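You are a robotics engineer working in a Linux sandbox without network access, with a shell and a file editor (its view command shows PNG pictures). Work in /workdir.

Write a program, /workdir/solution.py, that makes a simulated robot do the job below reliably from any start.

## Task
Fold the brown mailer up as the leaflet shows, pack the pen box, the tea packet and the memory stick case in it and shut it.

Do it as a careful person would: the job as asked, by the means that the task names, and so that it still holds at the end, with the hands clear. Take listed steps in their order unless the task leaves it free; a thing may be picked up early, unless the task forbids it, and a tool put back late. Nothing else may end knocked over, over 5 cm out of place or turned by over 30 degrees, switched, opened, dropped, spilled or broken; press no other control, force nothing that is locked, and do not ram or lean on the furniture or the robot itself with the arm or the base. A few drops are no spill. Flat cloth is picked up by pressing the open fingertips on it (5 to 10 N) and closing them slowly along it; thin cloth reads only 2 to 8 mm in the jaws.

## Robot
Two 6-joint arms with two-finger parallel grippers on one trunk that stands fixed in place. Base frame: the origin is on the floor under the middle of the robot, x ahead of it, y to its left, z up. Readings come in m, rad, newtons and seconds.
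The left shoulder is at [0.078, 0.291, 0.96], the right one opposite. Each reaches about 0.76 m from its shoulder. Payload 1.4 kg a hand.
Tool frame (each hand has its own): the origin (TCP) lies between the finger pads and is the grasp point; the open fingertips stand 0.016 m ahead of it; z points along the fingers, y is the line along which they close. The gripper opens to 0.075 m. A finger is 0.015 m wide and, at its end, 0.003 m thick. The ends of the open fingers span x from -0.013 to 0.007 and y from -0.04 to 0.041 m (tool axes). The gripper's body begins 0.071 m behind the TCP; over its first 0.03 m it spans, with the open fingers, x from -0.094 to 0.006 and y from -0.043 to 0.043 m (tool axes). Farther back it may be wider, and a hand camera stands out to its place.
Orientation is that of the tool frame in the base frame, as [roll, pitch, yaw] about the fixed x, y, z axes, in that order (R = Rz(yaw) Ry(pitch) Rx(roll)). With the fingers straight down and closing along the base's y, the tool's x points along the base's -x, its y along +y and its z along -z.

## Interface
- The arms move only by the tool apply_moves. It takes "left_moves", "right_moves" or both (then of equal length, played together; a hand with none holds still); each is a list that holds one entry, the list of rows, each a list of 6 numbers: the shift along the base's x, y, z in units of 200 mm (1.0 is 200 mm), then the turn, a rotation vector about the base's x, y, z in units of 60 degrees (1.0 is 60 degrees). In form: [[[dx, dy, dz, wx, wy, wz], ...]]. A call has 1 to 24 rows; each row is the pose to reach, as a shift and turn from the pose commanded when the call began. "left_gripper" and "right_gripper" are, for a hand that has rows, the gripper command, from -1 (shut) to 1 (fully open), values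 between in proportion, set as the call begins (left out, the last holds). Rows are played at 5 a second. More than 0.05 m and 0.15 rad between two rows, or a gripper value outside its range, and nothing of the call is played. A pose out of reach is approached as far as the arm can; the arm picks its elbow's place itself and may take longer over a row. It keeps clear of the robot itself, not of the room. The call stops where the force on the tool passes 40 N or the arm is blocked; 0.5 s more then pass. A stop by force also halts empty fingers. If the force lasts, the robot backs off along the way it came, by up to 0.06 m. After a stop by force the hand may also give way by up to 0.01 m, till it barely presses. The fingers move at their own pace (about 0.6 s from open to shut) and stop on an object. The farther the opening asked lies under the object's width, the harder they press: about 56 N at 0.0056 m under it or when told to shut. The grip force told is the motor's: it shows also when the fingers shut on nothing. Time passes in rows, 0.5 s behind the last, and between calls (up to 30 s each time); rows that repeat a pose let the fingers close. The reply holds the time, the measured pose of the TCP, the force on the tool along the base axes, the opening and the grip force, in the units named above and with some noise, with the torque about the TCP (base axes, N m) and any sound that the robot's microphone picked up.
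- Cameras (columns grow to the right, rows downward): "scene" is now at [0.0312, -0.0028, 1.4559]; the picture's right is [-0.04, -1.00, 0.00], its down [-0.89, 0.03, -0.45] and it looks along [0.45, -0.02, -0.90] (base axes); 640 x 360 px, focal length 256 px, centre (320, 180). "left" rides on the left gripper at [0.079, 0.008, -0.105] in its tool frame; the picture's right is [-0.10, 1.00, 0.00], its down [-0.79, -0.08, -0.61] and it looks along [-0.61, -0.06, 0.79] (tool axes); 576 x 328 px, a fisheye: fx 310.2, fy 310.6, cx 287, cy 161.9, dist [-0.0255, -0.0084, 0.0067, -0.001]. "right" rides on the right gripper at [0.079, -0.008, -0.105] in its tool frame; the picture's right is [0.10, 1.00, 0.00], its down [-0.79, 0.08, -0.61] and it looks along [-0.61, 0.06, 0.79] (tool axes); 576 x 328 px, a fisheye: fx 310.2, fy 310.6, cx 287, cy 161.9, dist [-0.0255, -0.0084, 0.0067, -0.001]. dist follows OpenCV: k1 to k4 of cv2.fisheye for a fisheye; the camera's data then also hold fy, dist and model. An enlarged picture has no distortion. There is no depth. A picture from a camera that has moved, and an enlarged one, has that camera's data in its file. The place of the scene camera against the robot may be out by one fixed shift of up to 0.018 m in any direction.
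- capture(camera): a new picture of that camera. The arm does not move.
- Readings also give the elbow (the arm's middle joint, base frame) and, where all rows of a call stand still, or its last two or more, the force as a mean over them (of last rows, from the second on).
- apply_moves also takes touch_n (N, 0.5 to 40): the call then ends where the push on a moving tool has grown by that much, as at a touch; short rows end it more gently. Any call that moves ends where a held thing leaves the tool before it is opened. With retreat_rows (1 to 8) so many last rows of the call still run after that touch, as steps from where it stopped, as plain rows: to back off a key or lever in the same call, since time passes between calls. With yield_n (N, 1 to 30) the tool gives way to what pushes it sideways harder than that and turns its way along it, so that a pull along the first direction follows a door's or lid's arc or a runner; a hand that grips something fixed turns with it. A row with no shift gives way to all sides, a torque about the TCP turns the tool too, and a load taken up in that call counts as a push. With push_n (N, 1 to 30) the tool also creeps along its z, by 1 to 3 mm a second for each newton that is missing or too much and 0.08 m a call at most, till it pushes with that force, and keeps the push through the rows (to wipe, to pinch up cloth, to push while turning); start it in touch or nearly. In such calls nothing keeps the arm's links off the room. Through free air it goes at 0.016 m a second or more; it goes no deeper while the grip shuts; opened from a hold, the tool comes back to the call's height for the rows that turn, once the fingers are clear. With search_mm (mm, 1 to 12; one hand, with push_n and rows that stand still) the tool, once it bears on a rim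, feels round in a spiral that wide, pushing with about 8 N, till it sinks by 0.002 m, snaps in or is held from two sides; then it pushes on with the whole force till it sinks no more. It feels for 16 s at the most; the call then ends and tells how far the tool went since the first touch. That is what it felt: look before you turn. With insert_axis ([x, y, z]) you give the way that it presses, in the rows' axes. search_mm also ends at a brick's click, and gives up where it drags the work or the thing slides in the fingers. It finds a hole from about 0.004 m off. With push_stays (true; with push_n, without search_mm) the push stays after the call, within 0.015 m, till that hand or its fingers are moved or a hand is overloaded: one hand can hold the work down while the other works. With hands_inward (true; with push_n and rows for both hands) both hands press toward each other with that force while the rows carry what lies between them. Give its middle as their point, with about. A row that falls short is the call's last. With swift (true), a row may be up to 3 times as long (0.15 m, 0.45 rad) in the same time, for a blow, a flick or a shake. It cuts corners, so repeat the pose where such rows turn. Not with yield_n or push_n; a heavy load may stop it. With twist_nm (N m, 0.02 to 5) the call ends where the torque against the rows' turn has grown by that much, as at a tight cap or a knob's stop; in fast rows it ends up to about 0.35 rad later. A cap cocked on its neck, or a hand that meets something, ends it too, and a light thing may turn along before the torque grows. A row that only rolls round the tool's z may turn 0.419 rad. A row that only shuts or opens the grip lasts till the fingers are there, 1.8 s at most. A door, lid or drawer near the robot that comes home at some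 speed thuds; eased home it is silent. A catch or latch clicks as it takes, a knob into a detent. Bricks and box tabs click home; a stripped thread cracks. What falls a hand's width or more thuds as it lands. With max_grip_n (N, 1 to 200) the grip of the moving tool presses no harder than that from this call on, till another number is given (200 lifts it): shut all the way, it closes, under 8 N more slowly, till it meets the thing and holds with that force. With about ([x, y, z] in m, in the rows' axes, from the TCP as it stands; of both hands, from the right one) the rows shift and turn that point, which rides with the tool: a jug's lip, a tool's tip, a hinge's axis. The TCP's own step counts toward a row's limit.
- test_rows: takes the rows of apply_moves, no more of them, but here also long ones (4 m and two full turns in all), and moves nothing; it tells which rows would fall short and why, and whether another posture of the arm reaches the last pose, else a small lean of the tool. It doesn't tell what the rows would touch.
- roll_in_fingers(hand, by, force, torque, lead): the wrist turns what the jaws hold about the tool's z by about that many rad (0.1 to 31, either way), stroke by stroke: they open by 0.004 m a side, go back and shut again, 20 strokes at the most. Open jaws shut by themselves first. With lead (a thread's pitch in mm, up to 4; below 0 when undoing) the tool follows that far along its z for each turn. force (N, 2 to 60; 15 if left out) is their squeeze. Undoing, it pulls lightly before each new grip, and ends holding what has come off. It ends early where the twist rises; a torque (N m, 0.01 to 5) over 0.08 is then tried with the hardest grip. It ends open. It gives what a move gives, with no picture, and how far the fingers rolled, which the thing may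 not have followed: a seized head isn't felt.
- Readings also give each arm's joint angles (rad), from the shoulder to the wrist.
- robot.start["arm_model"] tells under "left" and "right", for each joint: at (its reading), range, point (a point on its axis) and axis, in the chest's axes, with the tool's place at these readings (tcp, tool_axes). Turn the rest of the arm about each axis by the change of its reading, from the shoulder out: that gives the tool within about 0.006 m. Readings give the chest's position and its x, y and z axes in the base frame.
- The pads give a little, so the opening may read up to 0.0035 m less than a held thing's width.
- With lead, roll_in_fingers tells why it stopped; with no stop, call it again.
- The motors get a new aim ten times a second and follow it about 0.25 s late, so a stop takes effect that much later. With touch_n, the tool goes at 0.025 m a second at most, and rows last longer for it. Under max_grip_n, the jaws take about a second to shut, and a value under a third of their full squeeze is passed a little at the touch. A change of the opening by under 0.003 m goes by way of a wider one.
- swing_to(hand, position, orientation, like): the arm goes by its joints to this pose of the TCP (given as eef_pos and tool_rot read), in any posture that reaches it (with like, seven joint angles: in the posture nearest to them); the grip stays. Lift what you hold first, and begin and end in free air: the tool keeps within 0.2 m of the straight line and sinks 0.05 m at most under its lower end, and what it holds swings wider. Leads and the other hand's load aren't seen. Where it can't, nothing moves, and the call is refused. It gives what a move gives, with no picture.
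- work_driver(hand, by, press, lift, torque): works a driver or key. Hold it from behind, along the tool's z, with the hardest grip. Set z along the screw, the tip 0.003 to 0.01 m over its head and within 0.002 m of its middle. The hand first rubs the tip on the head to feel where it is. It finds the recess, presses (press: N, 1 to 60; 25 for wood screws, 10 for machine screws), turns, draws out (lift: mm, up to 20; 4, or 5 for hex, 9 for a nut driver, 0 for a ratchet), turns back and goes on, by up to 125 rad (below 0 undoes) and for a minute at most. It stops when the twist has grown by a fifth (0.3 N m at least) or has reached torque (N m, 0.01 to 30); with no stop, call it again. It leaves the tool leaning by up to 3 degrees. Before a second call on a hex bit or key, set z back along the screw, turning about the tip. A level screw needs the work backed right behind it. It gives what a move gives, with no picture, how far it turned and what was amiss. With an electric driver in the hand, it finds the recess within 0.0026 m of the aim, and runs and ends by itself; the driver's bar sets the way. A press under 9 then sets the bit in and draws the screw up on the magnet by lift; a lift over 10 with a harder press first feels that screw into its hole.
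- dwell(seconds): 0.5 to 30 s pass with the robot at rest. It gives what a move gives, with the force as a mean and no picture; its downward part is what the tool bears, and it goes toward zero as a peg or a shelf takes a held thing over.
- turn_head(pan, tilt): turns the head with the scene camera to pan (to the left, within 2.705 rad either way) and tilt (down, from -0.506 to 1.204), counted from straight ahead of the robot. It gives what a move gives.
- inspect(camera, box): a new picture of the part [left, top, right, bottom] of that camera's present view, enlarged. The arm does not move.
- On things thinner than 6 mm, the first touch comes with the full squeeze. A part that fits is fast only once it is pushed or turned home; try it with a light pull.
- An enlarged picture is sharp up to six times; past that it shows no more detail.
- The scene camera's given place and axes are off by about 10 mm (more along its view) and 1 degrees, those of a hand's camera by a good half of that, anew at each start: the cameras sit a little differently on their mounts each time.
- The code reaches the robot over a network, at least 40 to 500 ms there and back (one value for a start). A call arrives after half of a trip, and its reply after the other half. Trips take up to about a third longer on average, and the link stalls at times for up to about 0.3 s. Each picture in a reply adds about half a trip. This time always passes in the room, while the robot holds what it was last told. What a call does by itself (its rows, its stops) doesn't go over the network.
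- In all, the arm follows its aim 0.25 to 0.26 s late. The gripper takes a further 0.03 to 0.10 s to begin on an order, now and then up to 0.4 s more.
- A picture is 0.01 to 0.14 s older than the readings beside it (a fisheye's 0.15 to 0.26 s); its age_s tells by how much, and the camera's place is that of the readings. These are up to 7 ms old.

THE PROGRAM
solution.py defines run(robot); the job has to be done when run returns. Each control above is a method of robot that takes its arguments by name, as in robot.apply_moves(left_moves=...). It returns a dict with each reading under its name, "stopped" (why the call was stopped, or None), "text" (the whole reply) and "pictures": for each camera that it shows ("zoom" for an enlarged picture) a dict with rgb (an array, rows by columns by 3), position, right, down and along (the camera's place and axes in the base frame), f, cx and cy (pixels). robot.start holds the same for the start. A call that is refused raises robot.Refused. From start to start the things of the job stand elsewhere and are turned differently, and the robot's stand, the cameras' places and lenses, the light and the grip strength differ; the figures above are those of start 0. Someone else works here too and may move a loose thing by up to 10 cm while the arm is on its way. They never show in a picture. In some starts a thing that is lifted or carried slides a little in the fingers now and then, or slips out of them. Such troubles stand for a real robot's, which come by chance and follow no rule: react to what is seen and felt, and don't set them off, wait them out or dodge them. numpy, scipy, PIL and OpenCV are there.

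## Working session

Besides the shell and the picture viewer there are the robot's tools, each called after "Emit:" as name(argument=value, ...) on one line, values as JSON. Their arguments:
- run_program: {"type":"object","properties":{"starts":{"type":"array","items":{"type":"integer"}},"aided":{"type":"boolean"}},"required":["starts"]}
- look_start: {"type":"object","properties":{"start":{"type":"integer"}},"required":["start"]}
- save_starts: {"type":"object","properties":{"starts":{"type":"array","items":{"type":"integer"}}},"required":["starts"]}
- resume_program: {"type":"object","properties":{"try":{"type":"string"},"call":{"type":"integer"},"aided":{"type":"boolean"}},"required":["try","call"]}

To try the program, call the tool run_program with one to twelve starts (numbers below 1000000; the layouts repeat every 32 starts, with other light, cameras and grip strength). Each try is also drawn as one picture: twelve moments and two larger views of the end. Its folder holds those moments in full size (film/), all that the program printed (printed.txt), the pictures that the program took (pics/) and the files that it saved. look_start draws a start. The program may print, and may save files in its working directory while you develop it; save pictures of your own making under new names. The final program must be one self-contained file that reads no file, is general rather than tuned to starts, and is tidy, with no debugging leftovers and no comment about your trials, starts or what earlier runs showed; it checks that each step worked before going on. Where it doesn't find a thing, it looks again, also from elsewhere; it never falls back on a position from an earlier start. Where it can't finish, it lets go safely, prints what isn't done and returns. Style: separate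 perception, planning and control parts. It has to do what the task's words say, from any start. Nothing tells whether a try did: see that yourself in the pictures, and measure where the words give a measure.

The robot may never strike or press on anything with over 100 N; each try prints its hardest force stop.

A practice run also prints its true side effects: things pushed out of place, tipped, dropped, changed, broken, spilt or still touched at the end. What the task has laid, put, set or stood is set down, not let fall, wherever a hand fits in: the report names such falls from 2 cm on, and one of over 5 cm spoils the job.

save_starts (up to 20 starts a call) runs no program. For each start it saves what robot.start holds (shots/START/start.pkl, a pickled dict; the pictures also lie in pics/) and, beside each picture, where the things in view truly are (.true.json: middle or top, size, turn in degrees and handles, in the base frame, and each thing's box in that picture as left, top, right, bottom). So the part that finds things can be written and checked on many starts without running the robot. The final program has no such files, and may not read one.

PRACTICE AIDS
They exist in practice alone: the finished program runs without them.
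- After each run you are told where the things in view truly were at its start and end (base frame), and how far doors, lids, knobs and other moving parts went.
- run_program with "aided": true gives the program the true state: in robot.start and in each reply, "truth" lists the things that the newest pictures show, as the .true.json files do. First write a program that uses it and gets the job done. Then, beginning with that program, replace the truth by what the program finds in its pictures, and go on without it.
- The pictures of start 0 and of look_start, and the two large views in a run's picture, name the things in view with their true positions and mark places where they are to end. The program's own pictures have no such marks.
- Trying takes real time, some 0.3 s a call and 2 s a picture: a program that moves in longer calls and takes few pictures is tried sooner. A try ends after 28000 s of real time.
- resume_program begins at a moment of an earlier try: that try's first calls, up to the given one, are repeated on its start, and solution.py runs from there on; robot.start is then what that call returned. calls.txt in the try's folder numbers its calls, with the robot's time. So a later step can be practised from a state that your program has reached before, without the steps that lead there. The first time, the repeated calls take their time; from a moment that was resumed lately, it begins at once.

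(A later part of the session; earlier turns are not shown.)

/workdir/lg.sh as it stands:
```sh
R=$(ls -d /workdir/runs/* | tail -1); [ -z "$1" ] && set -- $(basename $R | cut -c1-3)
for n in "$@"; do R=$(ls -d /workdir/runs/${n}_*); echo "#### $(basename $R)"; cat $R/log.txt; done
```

```bash
cd /workdir && cat src/m_steps.py
```

```text
# ---------------------------------------------------------------- control: what the steps share

class Job:
    """The robot, and what is known of the table, the mailer and the things."""

    def __init__(self, robot):
        self.arms = Arms(robot)
        self.eyes = Eyes(robot, self.arms)
        self.table = self.frame = self.stand = None
        self.folds = dict(FLAT)
        self.things = {}
        self.packed = []
        self.attempt = 0

    def side(self, hand):
        return Side(self.arms, hand, self.frame)


def look(job, expected=(), doubts=()):
    """Finds the mailer anew. Some folds may be expected to have changed, and up to two be in doubt within a range."""
    folds, doubts = {**job.folds, **dict(expected)}, dict(doubts)
    for margin, radius, swing in ((16, 60, 12), (60, 180, 45)):
        view = job.eyes.view(np.vstack([corners(job.frame, folds), corners(job.frame, job.folds)]), margin)
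        frame, found, share = MailerFinder(view).fit(job.frame, folds, doubts, radius, swing)
        if share > 0.7:
            job.frame, job.folds = frame, found
            return
    raise Hitch("the mailer does not look as it should")


def parked(hand):
    return Pose(vec(260, -430 * hand, TABLE + 190), rz(-25 * hand) @ DOWN)


def rest(job, *hands, height=120):
    """Takes the hands up and out of the camera's way."""
    paths = {}
    for hand in hands:
        here = job.arms.pose(hand)
        paths[hand] = [here.shifted(max(TABLE + height - here.p[2], 0) * UP), parked(hand)]
    job.arms.move(paths, step=45)


def withdraw(job):
    """Lets go of whatever is held and backs both hands away along their fingers."""
    arms = job.arms
    arms.carrying = False
    arms.move({hand: arms.pose(hand) for hand in HANDS}, step=10)
    arms.move({}, jaws={hand: min(arms.opening(hand) + 12, 75) for hand in HANDS}, wait=3, max_grip_n=200)
    arms.move({hand: arms.pose(hand).shifted(10 * UP - 50 * arms.pose(hand).R[:, 2]) for hand in HANDS}, step=12)
    rest(job, *HANDS, height=170)


def pin(job, hand, x, y, axes, force=20):
    """Presses the blank on the table with shut fingers."""
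    side = job.side(hand)
    side.move([side.aim(vec(x, y, 90), axes), side.aim(vec(x, y, 15), axes)], jaws=0)
    side.move(side.aim(vec(x, y, 4), axes, vec(0, 0, -force)), step=10)


def unpin(job, hand):
    side = job.side(hand)
    here, axes = side.place(), side.axes()
    side.move([side.aim(here + vec(0, 0, 5), axes), side.aim(here + vec(0, 0, 40), axes)], step=12)


# ---------------------------------------------------------------- control: folding the tray

Flap = namedtuple("Flap", "hinge length stiff")
EAR = Flap(92.5, 49.5, 1.6)
WALL = Flap(54.0, 70.6, 3.0)


def radial(angle):
    return vec(cos(angle), 0, sin(angle)), vec(-sin(angle), 0, cos(angle))


def lift_edge(side, flap, y, axes, push, angle, follow):
    """Creases a flat flap by friction on its cut edge. Returns where its hinge was felt."""
    def aim(point, force=None, tilt=0):
        return side.aim(point, ry(-tilt) @ axes, force, CORNER)

    edge = flap.hinge + flap.length
    side.move([aim(vec(edge + 12, y, 70)), aim(vec(edge + 12, y, 10))], jaws=0)
    side.move(aim(vec(edge + 12, y, 0), vec(0, 0, -3)), step=8)
    table = side.place(CORNER)[2]
    side.move(aim(vec(edge - 1, y, table), vec(-push - 0.6, 0, -2)), step=6)
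    touch = side.place(CORNER)
    hinge = touch - vec(flap.length, 0, 0)
    path = []
    for a in np.linspace(0, angle, 9):
        along, across = radial(a)
        force = -push * along + flap.stiff * np.interp(a, [0, 13], [0, 1]) * across
        path.append(aim(hinge + flap.length * along, force, follow * a))
    side.move(path, step=6)
    top = side.place(CORNER)
    side.move([aim(top + vec(6, 0, 4), None, follow * angle), aim(vec(edge + 12, y, top[2] + 5))], step=12)
    return hinge + vec(0.5 * push - 2, 0, 1.5)


def swing(side, flap, hinge, axes, lean, angles, depth=12):
    """The path on which a finger that leans outward carries a flap round from below."""
    path = []
    for a in angles:
        along, across = radial(a)
        point = hinge + flap.length * along - 3.5 * across - depth * radial(max(100 - lean, a))[0]
        force = flap.stiff * (np.interp(a, [15, 50, 160], [0.3, 1.1, 1.7]) * across - np.interp(a, [30, 70], [1, 0]) * along)
        path.append(side.aim(point, axes, force))
    return path


def slip_under(side, flap, hinge, axes, reach):
    side.move([side.aim(hinge + vec(flap.length + 16, 0, 25), axes),
               side.aim(hinge + vec(flap.length + 12, 0, 0), axes, vec(0, 0, -1.5)),
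               side.aim(hinge + vec(flap.length - reach, 0, 0), axes, vec(-1.5, 0, -1))], step=8)


def fold_back_ear(job, hand):
    """Lifts a back ear by its edge, slips a finger under it and folds it right over, so that it stays standing."""
    side = job.side(hand)
    pin(job, -hand, 25, 15, held(out=28))
    hinge = vec(EAR.hinge, 85, 1.5)
    if job.folds[HANDS[hand] + " back ear"] < 11:
        lean, follow = ((0, 0), (0, 0.25), (-5, 0), (5, 0.4), (-9, 0))[job.attempt % 5]
        hinge = lift_edge(side, EAR, 85, held(out=lean - 8, back=12, twist=-14), 5, 50, follow)
    axes = held(out=40)
    slip_under(side, EAR, hinge, axes, 10)
    path = swing(side, EAR, hinge, axes, 40, span(15, 168, 10))
    side.move(path, step=8, wait=5)
    side.move(path[-2:6:-1] + [side.aim(hinge + vec(25, 0, 70), axes)], step=12)
    rest(job, hand)
    unpin(job, -hand)
    rest(job, -hand)


def front_side(job):
    return Side(job.arms, RIGHT, job.frame @ Pose(np.zeros(3), rz(-90)))


def about(pose, frame, point, rotation):
    """The pose turned about a point, both turn and point given in the frame."""
    centre, R = frame.of(point), frame.R @ rotation @ frame.R.T
    return Pose(centre + R @ (pose.p - centre), R @ pose.R)


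def shut_on_card(side):
    side.jaws(0, max_grip_n=200)
    if not 0.8 < side.arms.opening(side.hand) < 8:
        raise Hitch("the jaws missed the card")


def pinch(side, spot, axes, opening=45, back_off=60):
    side.move([side.aim(spot - back_off * axes[:, 2], axes), side.aim(spot, axes)], jaws=opening, step=25)
    shut_on_card(side)


def crease_front_wall(job):
    """Holds the front wall on the table and tips the rest of the blank up by an ear."""
    side = job.side(LEFT)
    pin(job, RIGHT, 45, -82, held(out=30, back=-5, twist=70))
    pinch(side, vec(92.5, 78, 22), held(out=5, back=6), back_off=45)
    start = job.arms.command[LEFT]
    path = [about(start, job.frame, vec(0, -54, 0), rx(a)) for a in span(0, 55, 6)]
    side.move(path, step=14, wait=2)
    side.move(path[:3:-1], step=14)
    unpin(job, RIGHT)
    side.move(path[3::-1] + [start], step=14)
    let_go(job, LEFT)
    rest(job, *HANDS)


def raise_front_wall(job):
    """Slips a finger under the creased front wall and folds it far over, so that it springs back to upright."""
    side = front_side(job)
    pin(job, LEFT, 20, 30, held(out=31, back=5), 22)
    axes = held(10, -22, 178)
    hinge = vec(WALL.hinge, 30, 1.5)
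    side.move([side.aim(hinge + vec(85, 0, 60), axes), side.aim(hinge + vec(80, 0, 5), axes)], jaws=0, step=20)
    path = []
    for a in span(10, 130, 10):
        along, across = radial(a)
        force = np.interp(a, [20, 35, 130], [0.5, 3.3, 4.5]) * across - np.interp(a, [45, 90], [5, 0]) * along
        path.append(side.aim(hinge + WALL.length * along - 3.5 * across - 15 * radial(max(90, a))[0], axes, force))
    side.move(path, step=9)
    for a, force in ((145, 12), (155, 17), (163, 18)):
        along, across = radial(a)
        side.move(side.aim(hinge + 57 * along - 3 * across, axes, force * across), step=8, wait=2)
    side.move(path[:4:-1] + [side.aim(hinge + vec(50, 0, 85), axes)], step=14)
    unpin(job, LEFT)
    rest(job, *HANDS)


def pinch_front_wall(job, hand):
    """Takes the front wall between the jaws, sets the mailer straight by it and presses it on the table."""
    axes = held(out=35, twist=90)
    pinch(job.side(hand), vec(48, -54, 42), axes, back_off=75)
    grip = job.frame.inverse() @ job.arms.pose(hand)
    job.frame = job.stand
    pose = job.frame @ grip
    job.arms.move({hand: [pose.shifted(2 * UP), bearing(job, hand, pose, 12, vec(20 * hand, -54, 0))]}, step=12, swing=4)
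    look(job)


def let_go(job, hand, opening=30, back_off=60):
    side = job.side(hand)
    here, axes = side.place(), side.axes()
    side.move(side.aim(here, axes), step=10)
    side.jaws(opening)
    side.move(side.aim(here - back_off * axes[:, 2], axes), step=20)


def fold_front_ear(job, hand):
    """Sweeps a front ear round to the inside while the other hand holds the front wall."""
    pinch_front_wall(job, -hand)
    side = job.side(hand)

    def aim(angle, force=0, lift=0):
        along, across = vec(cos(angle), sin(angle), 0), vec(-sin(angle), cos(angle), 0)
        axes = held(out=np.interp(angle, [60, 150], [5, 22]), twist=np.clip(angle - 90, -55, 80))
        return side.aim(vec(92.5, -54, 42 + lift) + 33 * along - 4 * across, axes, force * across)

    side.move([aim(-100, 0, 50), aim(-100)], jaws=0, step=25)
    side.move([aim(a, np.interp(a, [-60, 0, 150, 175], [0, 2.5, 3.5, 8])) for a in span(-100, 175, 12)], step=10)
    side.move([aim(a) for a in span(175, 75, 20)] + [aim(75, 0, 50)], step=14)
    rest(job, hand)
    let_go(job, -hand)
    rest(job, -hand)


def strip_end(outer, bend):
    """Where a side strip ends when its outer wall stands at one angle and the rest is bent by another."""
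    return (vec(95.7, 0, 1.5) + 71.3 * radial(outer)[0] + 6.6 * radial(outer + bend / 2)[0]
            + 68.4 * radial(outer + bend)[0])


def behind_strip(outer, bend, lean, depth=18):
    """Where a fingertip goes to carry the strip's end, and the way it pushes."""
    along, across = radial(outer + bend)
    return strip_end(outer, bend) - 3.5 * across - depth * radial(max(100 - lean, outer + bend))[0], across


def crease_strip(job, hand):
    """Lifts the mailer by its pinched front wall, slips a finger under a side strip and bends that up."""
    side, holder = job.side(hand), job.side(-hand)
    holding, level = job.arms.command[-hand], job.arms.pose(-hand)
    axes = held(out=44, back=18)
    job.arms.move({-hand: [level, level.shifted(42 * UP)],
                   hand: [side.aim(vec(265, 0, 90), axes), side.aim(vec(262, 0, 12), axes)]}, jaws={hand: 0}, step=25)
    side.move([side.aim(vec(226, 0, 10), axes), side.aim(vec(222, 0, 6), axes)], step=8)
    holder.move([level, holding], step=10)
    path = []
    for outer in span(0, 92, 8):
        bend = np.interp(outer, [0, 25, 90], [0, 22, 32])
        point, across = behind_strip(outer, bend, 44)
        path.append(side.aim(point, axes, np.interp(outer, [0, 20, 80, 92], [0.5, 1.2, 1.5, 2.5]) * across
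                             - np.interp(outer, [20, 45], [1.5, 0]) * radial(outer)[0]))
    side.move(path, step=12, wait=2)
    side.move(path[:4:-1] + [side.aim(vec(235, 0, 95), axes), side.aim(vec(235, 0, 170), axes)], step=20)
    rest(job, hand)


def bearing(job, hand, pose, force, point):
    """The command with which a hand that holds the mailer presses it down at a point."""
    return pushing(hand, pose, -force * UP, pose.local(job.frame.of(point)))


def hold_back_wall_up(job):
    """Swings the back wall up by its left ear, in strokes with a new grip each, and keeps it there."""
    side, hinge = job.side(LEFT), vec(92.5, 54, 1.5)
    pin(job, RIGHT, 30, -5, held(out=14, back=22), 14)
    angle = 0
    for goal in (58, 84, 92):
        pinch(side, hinge + rx(angle) @ vec(0, 38, 18), held(out=3, back=-2), opening=30, back_off=45)
        start = job.arms.command[LEFT]

        def stroke(first, last):
            return [about(start, job.frame, hinge, rx(a - angle)) for a in span(first, last, 6)]

        side.move(stroke(angle, goal), step=12, wait=1)
        if goal < 90:
            slack = 0.5 * (goal - 15)
            side.move(stroke(goal, slack), step=14)
            let_go(job, LEFT, 30, 35)
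            angle = slack
    job.arms.move({LEFT: bearing(job, LEFT, job.arms.pose(LEFT), 14, vec(-35, 37, 0))}, step=10)
    unpin(job, RIGHT)
    rest(job, RIGHT)
    for _ in range(4):
        look(job, {"back wall": 88}, {"back wall": (64, 100)})
        error = 88.5 - job.folds["back wall"]
        if error < 1.5:
            return
        if error > 15:
            break
        job.arms.move({LEFT: about(job.arms.command[LEFT], job.frame, vec(0, 54, 0), rx(error))}, step=10)
    raise Hitch("the back wall is not up")


def roll(job, hand):
    """Stands a side wall up, rolls its inner wall over the ears and squeezes the tabs home."""
    side = job.side(hand)

    def aim(outer, bend, lean, opening, force=2.0):
        point, across = behind_strip(outer, bend, lean)
        return side.aim(point, held(out=lean, back=30), force * across, vec(0, opening / 2 + 1.5, 16))

    first = aim(38, 5, 15, 75, 0)
    side.move([first.shifted(70 * UP), first], jaws=75, step=30)
    side.move([aim(a, np.interp(a, [45, 90], [8, 30]), 15, 75, np.interp(a, [45, 70], [0, 1.5])) for a in span(38, 90, 9)], step=12)
    for opening, bends, leans in ((75, (30, 80), (15, 20)), (62, (80, 115), (20, 10)), (46, (115, 145), (10, 4)),
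                                  (28, (145, 165), (4, 0))):
        side.move([aim(90, b, np.interp(b, bends, leans), opening) for b in span(*bends, 9)], jaws=opening, step=9)

    def palm(height, press=0):
        return side.aim(vec(92.4, -28, height), held(back=38), vec(0, 0, -press), PALM)

    before = job.arms.clicks
    side.move(palm(90), step=10)
    side.jaws(0, max_grip_n=200)
    side.jaws(0, max_grip_n=4)
    side.move(palm(78, 2), step=3)
    for press, opening in ((12, 0), (12, 13), (12, 0), (20, 0), (20, 13), (20, 0), (28, 0)):
        side.move(palm(78, press), jaws=opening, step=10, wait=4)
        if job.arms.clicks >= before + 2:
            break
    side.move(palm(76, 16), step=10, wait=1)
    side.move(side.aim(side.place(), side.axes()), step=10)
    side.move(palm(92), jaws=26, step=10, max_grip_n=200)
    side.move(palm(165).shifted(job.frame.R @ vec(0, -25, 0)), step=20)
    rest(job, hand)
```

```bash
cd /workdir && cat src/n_end.py src/o_things.py src/p_job.py
```

```text
# ---------------------------------------------------------------- control: shutting the lid

def lid_at(angle, wall=83):
    return Pose(vec(0, 54, 1.5) + rx(wall) @ vec(0, 70.8, 0), rx(angle))


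def wing_at(lid, angle):
    return lid @ Pose(vec(84.6, 0, 0), rz(-angle))


def tuck_at(lid, angle):
    return lid @ Pose(vec(0, 0, 103.4), rx(angle))


def both(job, aim, stations, jaws=None, **options):
    paths = {hand: [aim(job.side(hand), *station) for station in stations] for hand in HANDS}
    job.arms.move(paths, jaws=None if jaws is None else {hand: jaws for hand in HANDS}, **options)


def by_wing(job, side, lid, angle, press=0, slid=0, pull=0, back_off=0):
    """The command for a hand that has a wing between its jaws, with the tray slid back and pressed on the table."""
    axes = held(out=48, twist=90)
    frame = lid_at(lid).shifted(vec(0, slid, 0))
    wing = wing_at(frame, angle)
    pose = side.aim(wing.of(vec(46, 0, 57) - back_off * axes[:, 2]), wing.R @ axes)
    hinge = job.frame.of((frame.p + vec(80, 0, 0)) * side.mirror)
    return pushing(side.hand, pose, job.frame.R @ vec(0, -pull, -press), pose.local(hinge))


def take_wing(job, hand):
    side = job.side(hand)
    side.move([by_wing(job, side, -5, 0, back_off=50), by_wing(job, side, -5, 0)], jaws=45, step=25)
    shut_on_card(side)


def crease_tuck(job, peak=96):
    """Pinches the tuck flap and tips it forward while the other hand holds the lid by a wing."""
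    holder, side = job.side(LEFT), job.side(RIGHT)
    holder.move(by_wing(job, holder, -5, 0, 3, pull=1))
    axes = held(out=44, twist=90)

    def lid(angle):
        return np.interp(angle, [50, peak], [-5, -13])

    def aim(angle, back_off=0):
        tuck = tuck_at(lid_at(lid(angle)), angle)
        return side.aim(tuck.of(vec(0, 0, 44) - back_off * axes[:, 2]), tuck.R @ axes)

    def bend(angles, **options):
        job.arms.move({LEFT: [by_wing(job, holder, lid(a), 0, 3, pull=1) for a in angles],
                       RIGHT: [aim(a) for a in angles]}, **options)

    side.move([aim(12, 50), aim(12)], jaws=65, step=25)
    shut_on_card(side)
    bend(span(12, peak, 8), wait=1)
    bend(span(peak, peak / 2, 8))
    side.jaws(36)
    side.move(aim(peak / 2, 55), step=20)


def wings_in(job, peak=66, lid_end=28):
    """Creases the lid, turns both wings square and lets the lid down till the side walls hold them."""
    def aim(*station):
        return by_wing(job, *station)

    both(job, aim, [(t, 0, 2, np.interp(t, [5, peak], [0, 80])) for t in span(-5, peak, 7)], wait=1)
    both(job, aim, [(t, 0, 3, np.interp(t, [6, 40, peak], [35, 65, 80]), np.interp(t, [10, 40], [1.5, 0])) for t in span(peak, 6, 7)])
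    both(job, aim, [(6, a, 3, 35 - a / 4, 1.8) for a in span(0, 95, 8)], wait=1)
    both(job, aim, [(t, 95, 3, 11, np.interp(t, [12, lid_end], [1.8, 0])) for t in span(6, lid_end, 6)], step=10)
    both(job, aim, [(lid_end, 91, 0, 11)], jaws=12, wait=2)
    both(job, aim, [(lid_end, 91, 0, 11, 0, 28)], step=15)
    job.arms.move({hand: job.side(hand).aim(vec(165, -20, 150), held(out=20, back=30, twist=30)) for hand in HANDS}, step=20)
    rest(job, *HANDS)


def tuck_in(job):
    """Swings the tuck flap behind the front wall with one finger and takes the lid down with the other,
    while the second hand backs the box up."""
    stop, guide = job.side(LEFT), job.side(RIGHT)
    opening = 58
    lid, tuck = job.folds["lid"] + job.folds["back wall"] - 90, job.folds["tuck"]

    def steer(lid, angle, reach, tilt, force, press=0, lift=0):
        flap = tuck_at(lid_at(lid), angle)
        point = flap.of(vec(0, np.interp(angle, [50, 100], [5, 2.5]) + lift, reach))
        return guide.aim(point, rx(tilt) @ held(out=28, twist=90), flap.R @ vec(0, -force, -force * np.interp(angle, [75, 108], [0.45, 0])) - press * UP,
                         vec(0, opening / 2 + 1, 16))

    def back_up(force=0, aside=0, behind=0, lift=0):
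        return stop.aim(vec(aside - 10, 70 + behind, 56 + lift), held(out=50, back=-4, twist=90), vec(0, -force, 0))

    def follow(*stations):
        job.arms.move({LEFT: [back_up(max(station[4] - 1, 0)) for station in stations],
                       RIGHT: [steer(*station) for station in stations]}, step=7)

    stop.move([back_up(0, 170, 0, 70), back_up(0, 100, 20, 50), back_up(0, 0, 15), back_up()], jaws=0, step=25)
    over = steer(lid, tuck, 54, 16, 0, 0, 30)
    guide.move([over.shifted(job.frame.R @ vec(130, 0, 0)), over, steer(lid, tuck, 54, 16, 0, 0, 8)], jaws=opening, step=25)
    follow((lid + 1, tuck, 54, 16, 0.2), (37, 58, 53, 22, 0.6))
    follow((42, 68, 51, 29, 1.4), (43, 78, 49, 31, 2.2))
    follow((43, 88, 47, 30, 3), (44, 98, 44, 26, 3.6))
    follow((47, 108, 42, 17, 3.8))
    follow((55, 108, 42, 16, 3, 2), (62, 108, 42, 22, 2.5, 3), (69, 108, 42, 29, 2, 3.5))
    rear, axes = guide.place(vec(0, -opening / 2, 16)), guide.axes()
    for tilt, opening in ((-13, opening), (-22, 75)):
        job.arms.move({LEFT: back_up(), RIGHT: guide.aim(rear, rx(tilt) @ axes, vec(0, 0, -3), vec(0, -opening / 2, 16))},
                      jaws={RIGHT: opening}, step=8, swing=5)
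    guide.move(guide.aim(guide.place() + vec(25, -10, 70), guide.axes()), step=15)
    stop.move([back_up(0, 0, 15), back_up(0, 100, 20, 60)], step=20)
    rest(job, *HANDS, height=150)


def press_lid(job):
    """Presses the lid down at its side, where the side wall stops the finger once the lid is level."""
    side = job.side(RIGHT)
    start = job.folds["lid"] + job.folds["back wall"] - 90

    def press(lid, force=0, lift=0):
        point = lid_at(lid).of(vec(np.interp(lid, [75, 88], [72, 86]), 3 + lift, 84))
        return side.aim(point, held(out=4, back=10, twist=90), -force * UP)

    side.move([press(start, 0, 55), press(start, 0, 15)], jaws=0, step=20)
    side.move([press(t, np.interp(t, [60, 80, 90], [3, 4, 6])) for t in span(min(start, 85), 90, 5)], step=6, wait=3)
    side.move([press(90, 0, 5), press(90, 0, 60)], step=10)
    rest(job, RIGHT)


# ---------------------------------------------------------------- control: moving the blank and the things

def reaching(hand, point):
    """Tool axes, in the base frame, with which a hand reaches a point on the table most easily."""
    away = point[:2] - vec(60, -300 * hand)
    lean = np.interp(np.linalg.norm(away), [380, 630], [0, 42])
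    return rz(math.degrees(math.atan2(away[1], away[0]))) @ ry(-lean) @ DOWN


def slide(job, goal, press=7):
    """Drags the flat blank to the goal under two fingertips."""
    spots = {LEFT: vec(-150, 0, 3), RIGHT: vec(195, 0, 3)}

    def aim(hand, frame, lift=0, force=None):
        point = frame.of(spots[hand]) + lift * UP
        R = reaching(hand, point)
        pose = Pose(point - R @ TIP, R)
        return pose if force is None else pushing(hand, pose, force)

    start = job.frame
    job.arms.move({hand: [aim(hand, start, 100), aim(hand, start, 15)] for hand in HANDS}, jaws={LEFT: 0, RIGHT: 0})
    job.arms.move({hand: aim(hand, start, 0, -press * UP) for hand in HANDS}, step=8)
    paths = {}
    for hand in HANDS:
        way = goal.of(spots[hand]) - start.of(spots[hand])
        force = press * (0.5 * way / max(np.linalg.norm(way), 4) - UP)
        paths[hand] = [aim(hand, start.toward(goal, part), 0, force) for part in np.linspace(0, 1, 5)]
    job.arms.move(paths, step=15)
    job.arms.move({hand: [aim(hand, goal, 0, -press * UP), aim(hand, goal, 60)] for hand in HANDS}, step=15)
    job.frame = goal
    rest(job, *HANDS)


def match_fingertips(job, aims):
    """Touches the blank lightly and, from where the fingertips are seen, brings camera and hands to agree."""
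    arms = job.arms
    arms.move({hand: [aim.shifted(100 * UP), aim.shifted(20 * UP)] for hand, aim in aims.items()}, jaws=dict.fromkeys(aims, 0))
    arms.move({hand: pushing(hand, aim.shifted(-3 * UP), -3 * UP) for hand, aim in aims.items()}, step=6, wait=2)
    view = job.eyes.view([aim.of(TIP) for aim in aims.values()], 36)
    tools = {hand: arms.pose(hand) for hand in aims}
    tips = {hand: find_fingertip(view, tool) for hand, tool in tools.items()}
    arms.move({hand: aim.shifted(30 * UP) for hand, aim in aims.items()}, step=12)
    rest(job, *aims)
    before = job.frame
    look(job)
    if any(tip is None for tip in tips.values()) or np.linalg.norm(job.frame.p - before.p) > 15:
        raise Hitch("the fingertips were not seen on the blank")
    errors = {hand: (tips[hand] - tool.of(CORNER)) * (1, 1, 0) for hand, tool in tools.items()}
    common = np.mean(list(errors.values()), 0)
    job.eyes.shift(-common)
    job.frame = job.frame.shifted(-common)
    for hand, error in errors.items():
        arms.correct(hand, np.clip(error - common, -6, 6))


def find_things(job):
    """Looks for the things that are not yet packed, if need be with the right arm elsewhere."""
    names = [name for name in THINGS if name not in job.packed]
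    job.things = {}
    for aside in (None, vec(-60, -70, 60), vec(150, -170, 90), vec(0, 330, 120)):
        if aside is not None:
            job.arms.move({RIGHT: parked(RIGHT).shifted(aside)})
        missing = [name for name in names if name not in job.things]
        job.things.update(job.eyes.things(missing, (job.table.front, job.table.right), (730, 130)))
        if len(job.things) == len(names):
            return
    raise Failed("not found: " + ", ".join(name for name in names if name not in job.things))


def others_than(job, name):
    return {other: pose for other, pose in job.things.items() if other != name}


def take(job, name, goal, lift):
    """Takes a thing up from the table, after a last look at it from close above. Returns the grip."""
    arms, thing = job.arms, THINGS[name]
    for _ in range(3):
        pose = job.things[name]
        grip = choose_grip(name, pose, others_than(job, name), goal, lift)
        if not grip:
            raise Hitch(f"the {name} is out of reach")
        arms.move({RIGHT: [grip.hold.shifted(90 * UP), grip.hold.shifted(HOVER * UP)]}, jaws={RIGHT: grip.opening})
        seen = job.eyes.things([name], pose.p[:2] - 120, pose.p[:2] + 120).get(name)
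        if not seen or (np.linalg.norm(seen.p - pose.p) < 10 and abs(wrap(seen.yaw - pose.yaw, 180)) < 10):
            break
        job.things[name] = seen
    arms.move({RIGHT: [grip.hold, pushing(RIGHT, grip.hold, -1 * UP)]}, step=9, wait=1)
    if arms.pose(RIGHT).p[2] - grip.hold.p[2] > 8:
        raise Hitch(f"a finger came down on top of the {name}")
    arms.move({RIGHT: grip.hold}, jaws={RIGHT: 0}, wait=2, max_grip_n=35)
    if abs(arms.opening(RIGHT) - thing.width) > 7:
        raise Hitch(f"the jaws missed the {name}")
    arms.carrying = True
    arms.move({RIGHT: grip.hold.shifted(HOVER * UP)}, step=15)
    return grip


def set_down(job, name, grip):
    arms = job.arms
    arms.move({RIGHT: [grip.put.shifted(12 * UP), pushing(RIGHT, grip.put, -2.5 * UP)]}, step=10, wait=1)
    if abs(arms.opening(RIGHT) - THINGS[name].width) > 7:
        raise Hitch(f"the {name} slipped out")
    arms.carrying = False
    arms.move({RIGHT: arms.pose(RIGHT)}, jaws={RIGHT: arms.opening(RIGHT) + 6}, wait=2, max_grip_n=200)


def put_aside(job, name, room):
    """Moves a thing out of the work room."""
    pose, others = job.things[name], others_than(job, name)
    spots = (spot for spot in free_spots(job.table, room, name, pose, others)[:200:8] if choose_grip(name, pose, others, spot, HOVER))
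    spot = next(spots, None)
    if not spot:
        raise Failed(f"there is no room to put the {name} aside")
    grip = take(job, name, spot, HOVER)
    job.arms.move({RIGHT: grip.put.shifted(HOVER * UP)}, step=25)
    set_down(job, name, grip)
    job.arms.move({RIGHT: grip.put.shifted(30 * UP)}, step=12)
    rest(job, RIGHT)


def put_in(job, name):
    """Lays a thing in the middle of the tray, on those that are already there."""
    floor = CARD + sum(THINGS[packed].height for packed in job.packed)
    lift = 105 - floor
    grip = take(job, name, job.frame.shifted(floor * UP), lift)
    way_in = [grip.put.shifted(job.frame.R @ vec(x, y, height))
              for x, y, height in ((235, -15, HOVER - floor), (215, -15, lift), (0, -15, lift), (0, 0, lift - 15))]
    job.arms.move({RIGHT: way_in}, step=28)
    set_down(job, name, grip)
    job.packed.append(name)
    job.arms.move({RIGHT: [grip.put.shifted(25 * UP), way_in[3]]}, step=14)
    job.arms.move({RIGHT: way_in[2:0:-1]})
    rest(job, RIGHT)


# ---------------------------------------------------------------- the job, stage by stage

def persist(job, goal, done, act, check=look, tries=3):
    """Acts and checks until a goal is met."""
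    trouble = "it did not hold"
    for job.attempt in range(tries):
        if done():
            return
        try:
            act()
        except Hitch as hitch:
            trouble = hitch
            withdraw(job)
        check(job)
    if not done():
        raise Failed(f"{goal}: {trouble}")


def insist(job, goal, act, check=look, tries=3):
    """Acts until that goes through without a hitch."""
    done = []
    persist(job, goal, lambda: done, lambda: done.append(act()), check, tries)


def bend(job, name, least, act, expected, tries=3):
    """Acts until a crease is seen to keep at least this angle."""
    persist(job, f"folding the {name}", lambda: job.folds[name] >= least, act,
            lambda job: look(job, {name: expected}, {name: (min(job.folds[name], 0) - 10, expected + 34)}), tries)


def off_stand(job, distance, angle):
    return np.linalg.norm(job.frame.p - job.stand.p) > distance or abs(wrap(job.frame.yaw - job.stand.yaw)) > angle


def survey(job):
    """Finds the blank, the table and the things, and matches the camera to the right hand."""
    rest(job, *HANDS, height=200)
    for pan, tilt in ((0.08, 1.1), (0.35, 1.0), (-0.25, 1.0), (0.08, 0.85)):
        view = job.eyes.turn(pan, tilt)
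        job.frame = job.eyes.learn(MailerFinder(view).locate(on_table(420, 100, -90), FLAT, 330, 180))
        if job.frame:
            break
    else:
        raise Failed("the flat mailer was not found")

    def touch_strip():
        point = job.frame.of(vec(150, 0, CARD))
        axes = reaching(RIGHT, point)
        match_fingertips(job, {RIGHT: Pose(point - axes @ TIP, axes)})

    insist(job, "matching the camera to the hand", touch_strip, lambda job: None)
    view = job.eyes.marked(job.eyes.whole)
    job.table = find_table(view, view.colours(job.eyes.card_light))
    if not job.table:
        raise Failed("the table's edges were not found")
    job.stand = choose_stand(job.table)
    find_things(job)


def make_room(job):
    room = work_room(job.table, job.frame, job.stand)

    def in_the_way():
        return [name for name, pose in job.things.items() if lies_on(job.table.area, room, name, pose)]

    persist(job, "clearing the table", lambda: not in_the_way(),
            lambda: put_aside(job, in_the_way()[job.attempt // 3 % len(in_the_way())], room), find_things, tries=8)


def place_blank(job):
    look(job)
    persist(job, "placing the blank", lambda: not off_stand(job, 20, 6), lambda: slide(job, job.stand), tries=4)
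    job.frame = job.eyes.learn(job.frame) or job.frame
    insist(job, "matching the camera to the hands",
           lambda: match_fingertips(job, {hand: job.side(hand).aim(vec(48, 15, CARD), held(out=28)) for hand in HANDS}),
           lambda job: None)
    persist(job, "placing the blank", lambda: not off_stand(job, 9, 3), lambda: slide(job, job.stand), tries=4)


def fold_back_ears(job):
    for hand in (RIGHT, LEFT):
        bend(job, HANDS[hand] + " back ear", 75, lambda: fold_back_ear(job, hand), 90, tries=6)


def fold_front_wall(job):
    bend(job, "front wall", 14, lambda: crease_front_wall(job), 22)
    job.folds.update({name + " front ear": -39 for name in HANDS.values()})
    bend(job, "front wall", 82, lambda: raise_front_wall(job), 90)


def fold_front_ears(job):
    for hand in (RIGHT, LEFT):
        bend(job, HANDS[hand] + " front ear", 78, lambda: fold_front_ear(job, hand), 92)


def crease_side(job, hand):
    def act():
        pinch_front_wall(job, -hand)
        crease_strip(job, hand)
        if hand == RIGHT:
            let_go(job, LEFT)
            rest(job, LEFT)

    bend(job, HANDS[hand] + " outer wall", 30, act, 46)


def roll_side(job, hand):
    """Rolls a side wall in while the other hand holds the mailer, and checks that it is locked."""
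    name = HANDS[hand]
    before = job.arms.clicks
    roll(job, hand)
    let_go(job, -hand)
    rest(job, -hand)
    look(job, {f"{name} outer wall": 90, f"{name} wall top": 90, f"{name} inner wall": 90},
         {f"{name} outer wall": (40, 92), "back wall": (76, 92)})
    if job.arms.clicks == before or job.folds[name + " outer wall"] < 80:
        raise Failed(f"the {name} wall's tabs did not click home")
    job.folds.update({f"{name} {part}": 90 for part in ("outer wall", "front ear", "back ear")})


def crease_right_side(job):
    crease_side(job, RIGHT)


def fold_right_side(job):
    hold_back_wall_up(job)
    roll_side(job, RIGHT)


def fold_left_side(job):
    crease_side(job, LEFT)
    roll_side(job, LEFT)


def pack(job):
    def check(job):
        look(job)
        find_things(job)

    find_things(job)
    for name in THINGS:
        persist(job, f"packing the {name}", lambda: name in job.packed, lambda: put_in(job, name), check, tries=5)


def bend_flaps(job):
    def straighten():
        pinch_front_wall(job, LEFT)
        let_go(job, LEFT)
        rest(job, LEFT)

    persist(job, "setting the tray straight", lambda: not off_stand(job, 20, 5), straighten)
    take_wing(job, LEFT)
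    crease_tuck(job)
    take_wing(job, RIGHT)
    wings_in(job)
    job.frame = job.frame.shifted(job.frame.R @ vec(0, 15, 0))
    look(job, {"lid": 36, "tuck": 45, "left wing": 88, "right wing": 88}, {"lid": (12, 64), "tuck": (24, 68)})


def shut(job):
    doubts = {"lid": (28, 104), "tuck": (28, 104)}
    tuck_in(job)
    look(job, {"lid": 68, "tuck": 90}, doubts)
    persist(job, "shutting the lid", lambda: job.folds["lid"] + job.folds["back wall"] > 173, lambda: press_lid(job),
            lambda job: look(job, {"lid": 96, "tuck": 82}, doubts))


STAGES = [survey, make_room, place_blank, fold_back_ears, fold_front_wall, fold_front_ears, crease_right_side,
          fold_right_side, fold_left_side, pack, bend_flaps, shut]


def run(robot):
    job = Job(robot)
    for done, stage in enumerate(STAGES):
        try:
            stage(job)
        except (Failed, robot.Refused) as failure:
            print(f"Stopped: {failure}. Not done:", ", ".join(rest.__name__.replace("_", " ") for rest in STAGES[done:]))
            withdraw(job)
            return
```

```bash
cd /workdir && cat src/x_dev.py src/e_plan.py; sh lg.sh 067; tail -32 runs/067_start5/moves.txt
```

```text
# ================================================================ development harness
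import sys, pickle, base64, builtins, traceback
np.set_printoptions(precision=1, suppress=True, linewidth=170)
array=np.array
def log(*a,f='log.txt'):
    if OFFLINE: return builtins.print(*a) if f=='log.txt' else None
    for name in {f,'moves.txt'}:
        with open(name,'a') as o: builtins.print(*a,file=o)
class Spy:
    def __init__(s,robot,n):
        s.r=robot; s.n=n; s.start=robot.start; s.Refused=robot.Refused; s.truth={}; s.fresh=set(); s.note(robot.start)
    def note(s,r):
        new={t['name'].replace('brown mailer ','').replace('lid wing','wing').replace('tuck flap','tuck'):t for t in r.get('truth') or []}
        s.truth.update(new); s.fresh=set(new)
    def __getattr__(s,name):
        def call(**k):
            r=getattr(s.r,name)(**k); s.n+=1; s.note(r)
            extra=[l for l in r['text'].split('\n') if 'out of reach' in l or l.startswith(('stopped','heard'))]
            if extra: log('  !!',s.n,where(),' | '.join(extra).replace(', approached as far as the arm can','')[:170])
            return r
        return call
def where():
    f=sys._getframe(1)
    while f and f.f_code.co_name in('move','call','jaws','where','_move','both','follow','shut_on_card','pinch','look','_look','<lambda>'): f=f.f_back
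    return f'{f.f_code.co_name}:{f.f_lineno-f.f_code.co_firstlineno}'
def short(k): return {'front wall':'FW','back wall':'BW'}.get(k) or (k[0].upper()+''.join(w[0] for w in k.split()[1:]) if ' ' in k else k)
SEEN={}
def true_frame(spy,name='brown mailer'):
    m=spy.truth.get(name)
    return m and on_table(m['centre'][0]*1000,m['centre'][1]*1000,m['yaw'])
def changes(spy):
    new={k:t['now'] for k,t in spy.truth.items() if 'now' in t and abs(t['now']-SEEN.get(k,0))>0.9}; SEEN.update(new)
    m=spy.truth.get('brown mailer')
    return ' '.join(f'{short(k)}={a:.0f}' for k,a in new.items())+(f" @{m['centre'][0]*1000:.0f},{m['centre'][1]*1000:.0f},{m['yaw']:.0f}"+(f" T{m['tilt']}" if m['tilt'] else '') if m else '')
real_move=Arms.move
def _move(self,paths,*a,**k):
    try: real_move(self,paths,*a,**k)
    finally:
        if WATCH and where().split(':')[0] in WATCH: self.robot.capture(camera='scene')
        if JOB.frame: log(self.robot.n,where(),*[f"{HANDS[h][0]}{JOB.side(h).place().round().astype(int)} F{JOB.side(h).force()} w{self.opening(h):.1f}" for h in set(paths)|set(k.get('jaws') or ())],changes(self.robot),f='moves.txt')
Arms.move=_move
real_fit=MailerFinder.fit
def _fit(self,frame,folds,doubts,*a):
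    out=real_fit(self,frame,folds,doubts,*a); spy=JOB.arms.robot; T=true_frame(spy)
    tf={k:spy.truth[k]['now'] for k in FLAT if k in spy.fresh and 'now' in spy.truth[k]}
    odd=out[2]<0.85 or any(abs(out[1][k]-tf.get(k,out[1][k]))>6 for k in doubts)
    log(spy.n,'look q%.2f'%out[2],*['%s %.0f/%s'%(short(k),out[1][k],'%.0f'%tf[k] if k in tf else '?') for k in doubts],'e%.0f,%.0f,%.1f'%(*(out[0].p-T.p)[:2],out[0].yaw-T.yaw) if T else '',changes(spy),f='log.txt' if odd or doubts else 'moves.txt')
    pickle.dump(dict(pic=PIC[0],mount=tuple(JOB.eyes.mount),cast=JOB.eyes.cast,poses={h:tuple(JOB.arms.pose(h)) for h in HANDS},frame=tuple(frame),folds=folds,doubts=doubts,more=a,true=tf),open('look_%03d.pkl'%spy.n,'wb'))
    return out
MailerFinder.fit=_fit
PIC=[None]; real_marked=Eyes.marked
def _marked(self,p): PIC[0]=p; return real_marked(self,p)
Eyes.marked=_marked
real_things=Eyes.things
def _things(self,names,low,high):
    out=real_things(self,names,low,high); spy=self.robot; bad=False; txt=[]
    for k in names:
        T=true_frame(spy,k)
        if k not in out: txt.append(k[0]+' none'); bad=True
        elif T: e=(out[k].p-T.p)[:2]; y=wrap(out[k].yaw-T.yaw,180); txt.append('%s@%.0f,%.0f e%.0f,%.0f,%.0f'%(k[0],*T.p[:2],*e,y)); bad|=np.linalg.norm(e)>14 or abs(y)>7
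    log(spy.n,'things',*txt,f='log.txt' if bad else 'moves.txt')
    pickle.dump(dict(pic=PIC[0],mount=tuple(self.mount),cast=self.cast,light=self.card_light,poses={h:tuple(JOB.arms.pose(h)) for h in HANDS},args=(names,low,high)),open('things_%03d.pkl'%spy.n,'wb'))
    return out
Eyes.things=_things
real_match=match_fingertips
def match_fingertips(job,aims):
    real_match(job,aims); T=true_frame(job.arms.robot)
    log('matched',(job.frame.p-T.p)[:2] if T else '',job.arms.offset[RIGHT][:2])
def _hitch(self,*a): Exception.__init__(self,*a); log('  HITCH',JOB.arms.robot.n,str(a[0])[:110])
Hitch.__init__=_hitch
def print(*a): log(*a); builtins.print(*a)
def logged(stage):
    def go(job):
        log(f'== {stage.__name__} {job.arms.robot.n}',f='moves.txt'); stage(job)
        if OFFLINE: return
        spy=job.arms.robot; keep=lambda o,*no: {k:v for k,v in o.__dict__.items() if k not in no}
        flat=lambda d: eval(repr(d),dict(globals(),Pose=lambda p,R:('Pose',p,R)))
        with np.printoptions(precision=12,threshold=100000):
            st=dict(n=spy.n,truth=spy.truth,job=repr(keep(job,'arms','eyes','table')),eyes=repr(keep(job.eyes,'arms','robot','whole')),arms=repr(keep(job.arms,'robot','reading')),
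                whole={**job.eyes.whole,'rgb':None},table=(job.table.front,job.table.right,np.packbits(job.table.clutter)),reading={k:v for k,v in job.arms.reading.items() if k not in('pictures','text','truth')})
        pickle.dump(st,open('state_%03d.pkl'%spy.n,'wb')); log(f'== {stage.__name__} done {spy.n} t{job.arms.reading["clock"]:.0f}',changes(spy))
    go.__name__=stage.__name__
    return go
real_run=run; real_Job=Job
def run(robot):
    global JOB,Job,STAGES
    state=pickle.loads(base64.b64decode(STATE)) if STATE else None
    spy=Spy(robot,state['n'] if state else 0); JOB=job=real_Job(spy); Job=lambda robot: job
    if state:
        spy.truth={**state['truth'],**spy.truth}; changes(spy)
        job.__dict__.update(eval(state['job'])); job.eyes.__dict__.update(eval(state['eyes'])); job.arms.__dict__.update(eval(state['arms'])); job.arms.reading=state['reading']
        job.eyes.whole={**state['whole'],'rgb':np.zeros((360,640,3),np.uint8)}
        area=Map((120,-620),(760,420)); job.table=Table(*state['table'][:2],area,np.unpackbits(state['table'][2])[:area.shape[0]*area.shape[1]].reshape(area.shape))
    names=[s.__name__ for s in STAGES]; todo=[]
    for t in TODO:
        if '..' in t: a,b=t.split('..'); todo+=STAGES[names.index(a) if a else 0:names.index(b)+1 if b else None]
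        else: todo.append(eval('lambda job: '+t) if '(' in t else eval(t))
    STAGES=[logged(s) for s in todo]
    try: real_run(spy)
    except Exception: log(*[l[:150] for l in traceback.format_exc().split('\n')[5:] if l.startswith(('  File','<run','R','T','V','K','N','I','A','F','H','c','U','Z'))][-5:])
    if spy.truth: log('END',' '.join(f"{short(k)}={t['now']:.0f}" for k,t in spy.truth.items() if 'now' in t),*[f"{k[0]}{true_frame(spy).local(vec(*spy.truth[k]['centre'])*1000).round().astype(int)}" for k in THINGS if k in spy.truth])


# ---------------------------------------------------------------- planning

HOVER = 45
Grip = namedtuple("Grip", "hold put opening")


def choose_stand(table):
    """Where the mailer is folded: within both hands' reach, well on the table and short of what stands at its back."""
    return on_table(max(np.clip(392, table.front + 97, table.front + 195), 372), 40, -90)


def work_room(table, frame, stand):
    """The part of the table that the blank and the fingers need, on its way to the stand and there."""
    polygons = [face for part in np.linspace(0, 1, 7) for face in faces(panel_poses(frame.toward(stand, part), FLAT))]
    polygons += [footprint(stand @ Pose(vec(*centre, 0), np.eye(3)), *size)
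                 for centre, size in (((255, 0), (50, 70)), ((150, 90), (50, 70)))]
    return cv2.dilate(table.area.paint(polygons), np.ones((7, 7)))


def lies_on(area, mask, name, pose):
    """Whether a thing reaches more than a little way into a part of the table."""
    return (area.paint([footprint(pose, THINGS[name].length - 14, THINGS[name].width - 14)]) * mask).any()


def finger_room(pose, along, others):
    """How wide the jaws can be at this place on a thing without touching the others."""
    near = [pose.local(np.linspace(first, last, 30))
            for other, place in others.items() for outline in [footprint(place, *THINGS[other][:2])]
            for first, last in zip(outline, np.roll(outline, 1, 0))]
    sides = [abs(y) for x, y, _ in np.vstack(near + [vec(0, 100, 0)]) if abs(x - along) < 22]
    return 2 * (min(sides) - 6)


def choose_grip(name, pose, others, goal, lift):
    """The best way for the right hand to take a thing and set it down at the goal, or None.
    The hand leans only toward its camera, where its fingers are slim."""
    thing, best = THINGS[name], (-np.inf, None)

    def margin(tool, height):
        return min(joints_for(RIGHT, tool.shifted(h * UP))[1] for h in (0, height))

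    for flip, along in product((0, 180), (0, thing.length / 7)):
        place = pose @ Pose(np.zeros(3), rz(flip))
        opening = np.clip(finger_room(place, -along, others), thing.width + 6, min(thing.width + 30, 75))
        for lean, cant, turned in product((0, 10, 20, 30, 38), (0, 7, -7, 14, -14), (0, 180)):
            tip, R = vec(-along, 0, 2 + 7 * sin(lean) + thing.width / 2 * sin(abs(cant))), ry(-lean) @ DOWN
            hold = place @ Pose(tip - rx(cant) @ R @ TIP, rx(cant) @ R)
            put = goal @ Pose(np.zeros(3), rz(turned)) @ Pose(tip - R @ TIP, R)
            least = min(margin(hold, HOVER), margin(put, lift), 0.3)
            score = least + min(opening - thing.width, 20) / 100 - lean / 300 - abs(cant) / 80 - along / 300
            if least > 0.02 and score > best[0]:
                best = score, Grip(hold, put, opening)
    return best[1]


def free_spots(table, room, name, pose, others):
    """Places for a thing outside the work room, clear of the table's edges and of all else; the nearest come first."""
    thing, area = THINGS[name], table.area
    own = area.paint([footprint(pose, thing.length + 40, thing.width + 40)])
    taken = np.float32((table.clutter > own) | area.paint([footprint(place, *THINGS[other][:2]) for other, place in others.items()]))
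    barred = np.float32(room | (area.points[..., 0] < table.front + 5) | (area.points[..., 1] < table.right + 5))
    taken *= 1 - np.float32((area.points[..., 0] < table.front + 15) | (area.points[..., 1] < table.right + 15))
    spots, patch = [], Map((-99, -99), (100, 100))
    for yaw in range(0, 180, 15):
        def hits(mask, length, width):
            shape = np.float32(patch.paint([footprint(on_table(0, 0, yaw), length, width)]))
            return cv2.filter2D(mask, -1, shape) > 0.5

        free = ~(hits(barred, *thing[:2]) | hits(taken, thing.length + 14, thing.width + 14) | hits(taken, 50, thing.width + 44))
        spots += [on_table(x, y, yaw) for x, y, _ in area.points[::3, ::3][free[::3, ::3]] if y < -60 and x < 600]
    return sorted(spots, key=lambda spot: np.linalg.norm(spot.p - pose.p) + abs(wrap(spot.yaw - pose.yaw, 180)))
#### 067_start5
matched [-5.6  1.9] [0. 0.]
== survey done 11 t16  @380,131,-70
13 things p none
== make_room done 33 t52  @380,131,-70
matched [-4.3 -1.4] [ 0.4 -4.7]
== place_blank done 53 t89  @399,43,-89
68 look q0.98 Rbe 102/? e-3,-1,0.1  @398,43,-89
83 look q0.98 Lbe 94/95 e-3,-1,0.1  @398,43,-89
== fold_back_ears done 83 t170  @398,43,-89
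96 look q0.98 FW 20/22 e-5,-1,-0.3  @400,38,-87
109 look q1.00 FW 90/90 e-5,-2,-0.2  @400,38,-87
== fold_front_wall done 109 t236  @400,38,-87
123 look q0.99 Rfe 100/96 e-4,-2,-0.1  @388,39,-91
137 look q0.99 Lfe 99/95 e-4,-2,0.2  @391,46,-86
== fold_front_ears done 137 t313  @391,46,-86
153 look q0.99 Row 46/45 e-5,-1,-0.6  @391,48,-88
== crease_right_side done 153 t351  @391,48,-88
176 look q0.96 BW 85/85 e-5,-2,-0.1  @395,50,-89
178 look q0.96 BW 84/84 e-4,-1,-0.1  @395,50,-89 T1
180 look q0.90 BW 83/82 e-5,-1,-0.3 Lbe=89 @395,50,-89 T4
  !! 181 hold_back_wall_up:28 stopped in row 2 (left hand): the force on the tool passed its limit at 46 N (the readings are from after the stop); the commanded pose is now the measured one
  HITCH 181 stopped in row 2 (left hand): the force on the tool passed its limit at 46 N (the readings are from after the 
Stopped: stopped in row 2 (left hand): the force on the tool passed its limit at 46 N (the readings are from after the stop); the commanded pose is now the measured one. Not done: fold right side, fold left side, pack, bend flaps, shut
END FW=81 Rfe=95 Lfe=86 Row=43 Low=0 BW=37 Riw=1 Rwt=6 Lwt=0 Rbe=96 Lbe=89 Liw=-0 Lw=0 lid=-0 Rw=0 p[ 241 -102    8] t[338  19   8] m[359 132   8]
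158 hold_back_wall_up:12 l[93 59 51] F[-2.1  8.4 -8.2] w2.2 BW=57 @391,48,-89
159 hold_back_wall_up:15 l[93 87 37] F[-0.6 -0.  -1.7] w2.2 BW=21 @392,48,-89
160 let_go:3 l[93 87 38] F[-0.   0.1 -0.3] w2.2  @392,48,-89
161 let_go:4 l[92 87 38] F[ 0.1  0.1 -0.3] w30.0  @392,48,-89
162 let_go:5 l[95 76 69] F[ 0.1 -0.6  0.9] w30.0  @392,48,-89
163 hold_back_wall_up:6 l[93 85 38] F[-0.3 -0.2 -1.8] w30.0  @392,48,-89
164 hold_back_wall_up:6 l[95 85 37] F[-0.7 -0.1 -1.6] w2.4  @392,48,-89
165 hold_back_wall_up:12 l[92 42 49] F[-1.1  5.  -5. ] w2.1 BW=84 Lbe=90 @395,48,-91
166 hold_back_wall_up:15 l[91 82 45] F[-0.3 -0.5 -1.9] w2.1 BW=35 @395,48,-91
167 let_go:3 l[92 82 45] F[-0.1 -0.  -0.2] w2.0 Lbe=90 @395,48,-91
168 let_go:4 l[91 82 45] F[-0.1 -0.  -0.2] w30.2 BW=34 @395,48,-91
169 let_go:5 l[94 75 75] F[ 0.1 -0.5  1.4] w30.2  @395,48,-91
170 hold_back_wall_up:6 l[93 77 41] F[-0.2 -0.3 -1. ] w30.2  @395,48,-91
171 hold_back_wall_up:6 l[94 76 40] F[-0.4 -0.1 -0.7] w2.2 Row=44 @396,49,-90
172 hold_back_wall_up:12 l[92 38 45] F[-0.6  2.5 -3. ] w2.2 FW=92 BW=85 @396,49,-90 T1
173 hold_back_wall_up:18 l[94 31 37] F[  2.8  -1.1 -12.1] w2.1 Lfe=93 Lbe=88 @395,49,-89
174 unpin:3 r[ 37 -10  40] F[ 0.5 -0.4  1.8] w0.1  @395,49,-89
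175 rest:6 r[ 471 -139  172] F[ 0.3 -0.   1.4] w0.1  @395,50,-89
176 look q0.96 BW 85/85 e-5,-2,-0.1  @395,50,-89
177 hold_back_wall_up:28 l[93 27 38] F[  1.7   3.5 -16.9] w2.3 FW=93 BW=84 @395,50,-89 T1
178 look q0.96 BW 84/84 e-4,-1,-0.1  @395,50,-89 T1
179 hold_back_wall_up:28 l[94 27 41] F[  0.4   9.4 -22.5] w2.3 Low=2 BW=82 @395,50,-89 T4
180 look q0.90 BW 83/82 e-5,-1,-0.3 Lbe=89 @395,50,-89 T4
  !! 181 hold_back_wall_up:28 stopped in row 2 (left hand): the force on the tool passed its limit at 46 N (the readings are from after the stop); the commanded pose is now the measured one
  HITCH 181 stopped in row 2 (left hand): the force on the tool passed its limit at 46 N (the readings are from after the 
181 hold_back_wall_up:28 l[91 35 57] F[-0.  0.  0.] w2.1 FW=91 BW=79 @396,47,-89 T5
Stopped: stopped in row 2 (left hand): the force on the tool passed its limit at 46 N (the readings are from after the stop); the commanded pose is now the measured one. Not done: fold right side, fold left side, pack, bend flaps, shut
182 withdraw:4 r[ 474 -137  171] F[0.1 0.1 0.8] w0.1 l[90 35 56] F[ 0.2 -1.   0.9] w2.1  @396,47,-89 T5
183 withdraw:5 r[ 474 -137  171] F[0.2 0.  0.8] w11.7 l[92 32 51] F[ 0.1 -1.1  2.2] w14.4 Low=0 BW=37 @395,45,-90
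184 withdraw:6 r[ 472 -139  226] F[0.3 0.3 3.9] w11.7 l[ 96 -19  67] F[ 1.4 -6.   8.4] w14.3 FW=82 Lfe=86 @389,48,-89 T1
185 rest:6 r[ 475 -136  174] F[ 0.3 -0.1  0.1] w11.7 l[ 381 -135  160] F[-0.1  2.3  9.9] w14.3 Row=43 @401,50,-89 T39
END FW=81 Rfe=95 Lfe=86 Row=43 Low=0 BW=37 Riw=1 Rwt=6 Lwt=0 Rbe=96 Lbe=89 Liw=-0 Lw=0 lid=-0 Rw=0 p[ 241 -102    8] t[338  19   8] m[359 132   8]
```

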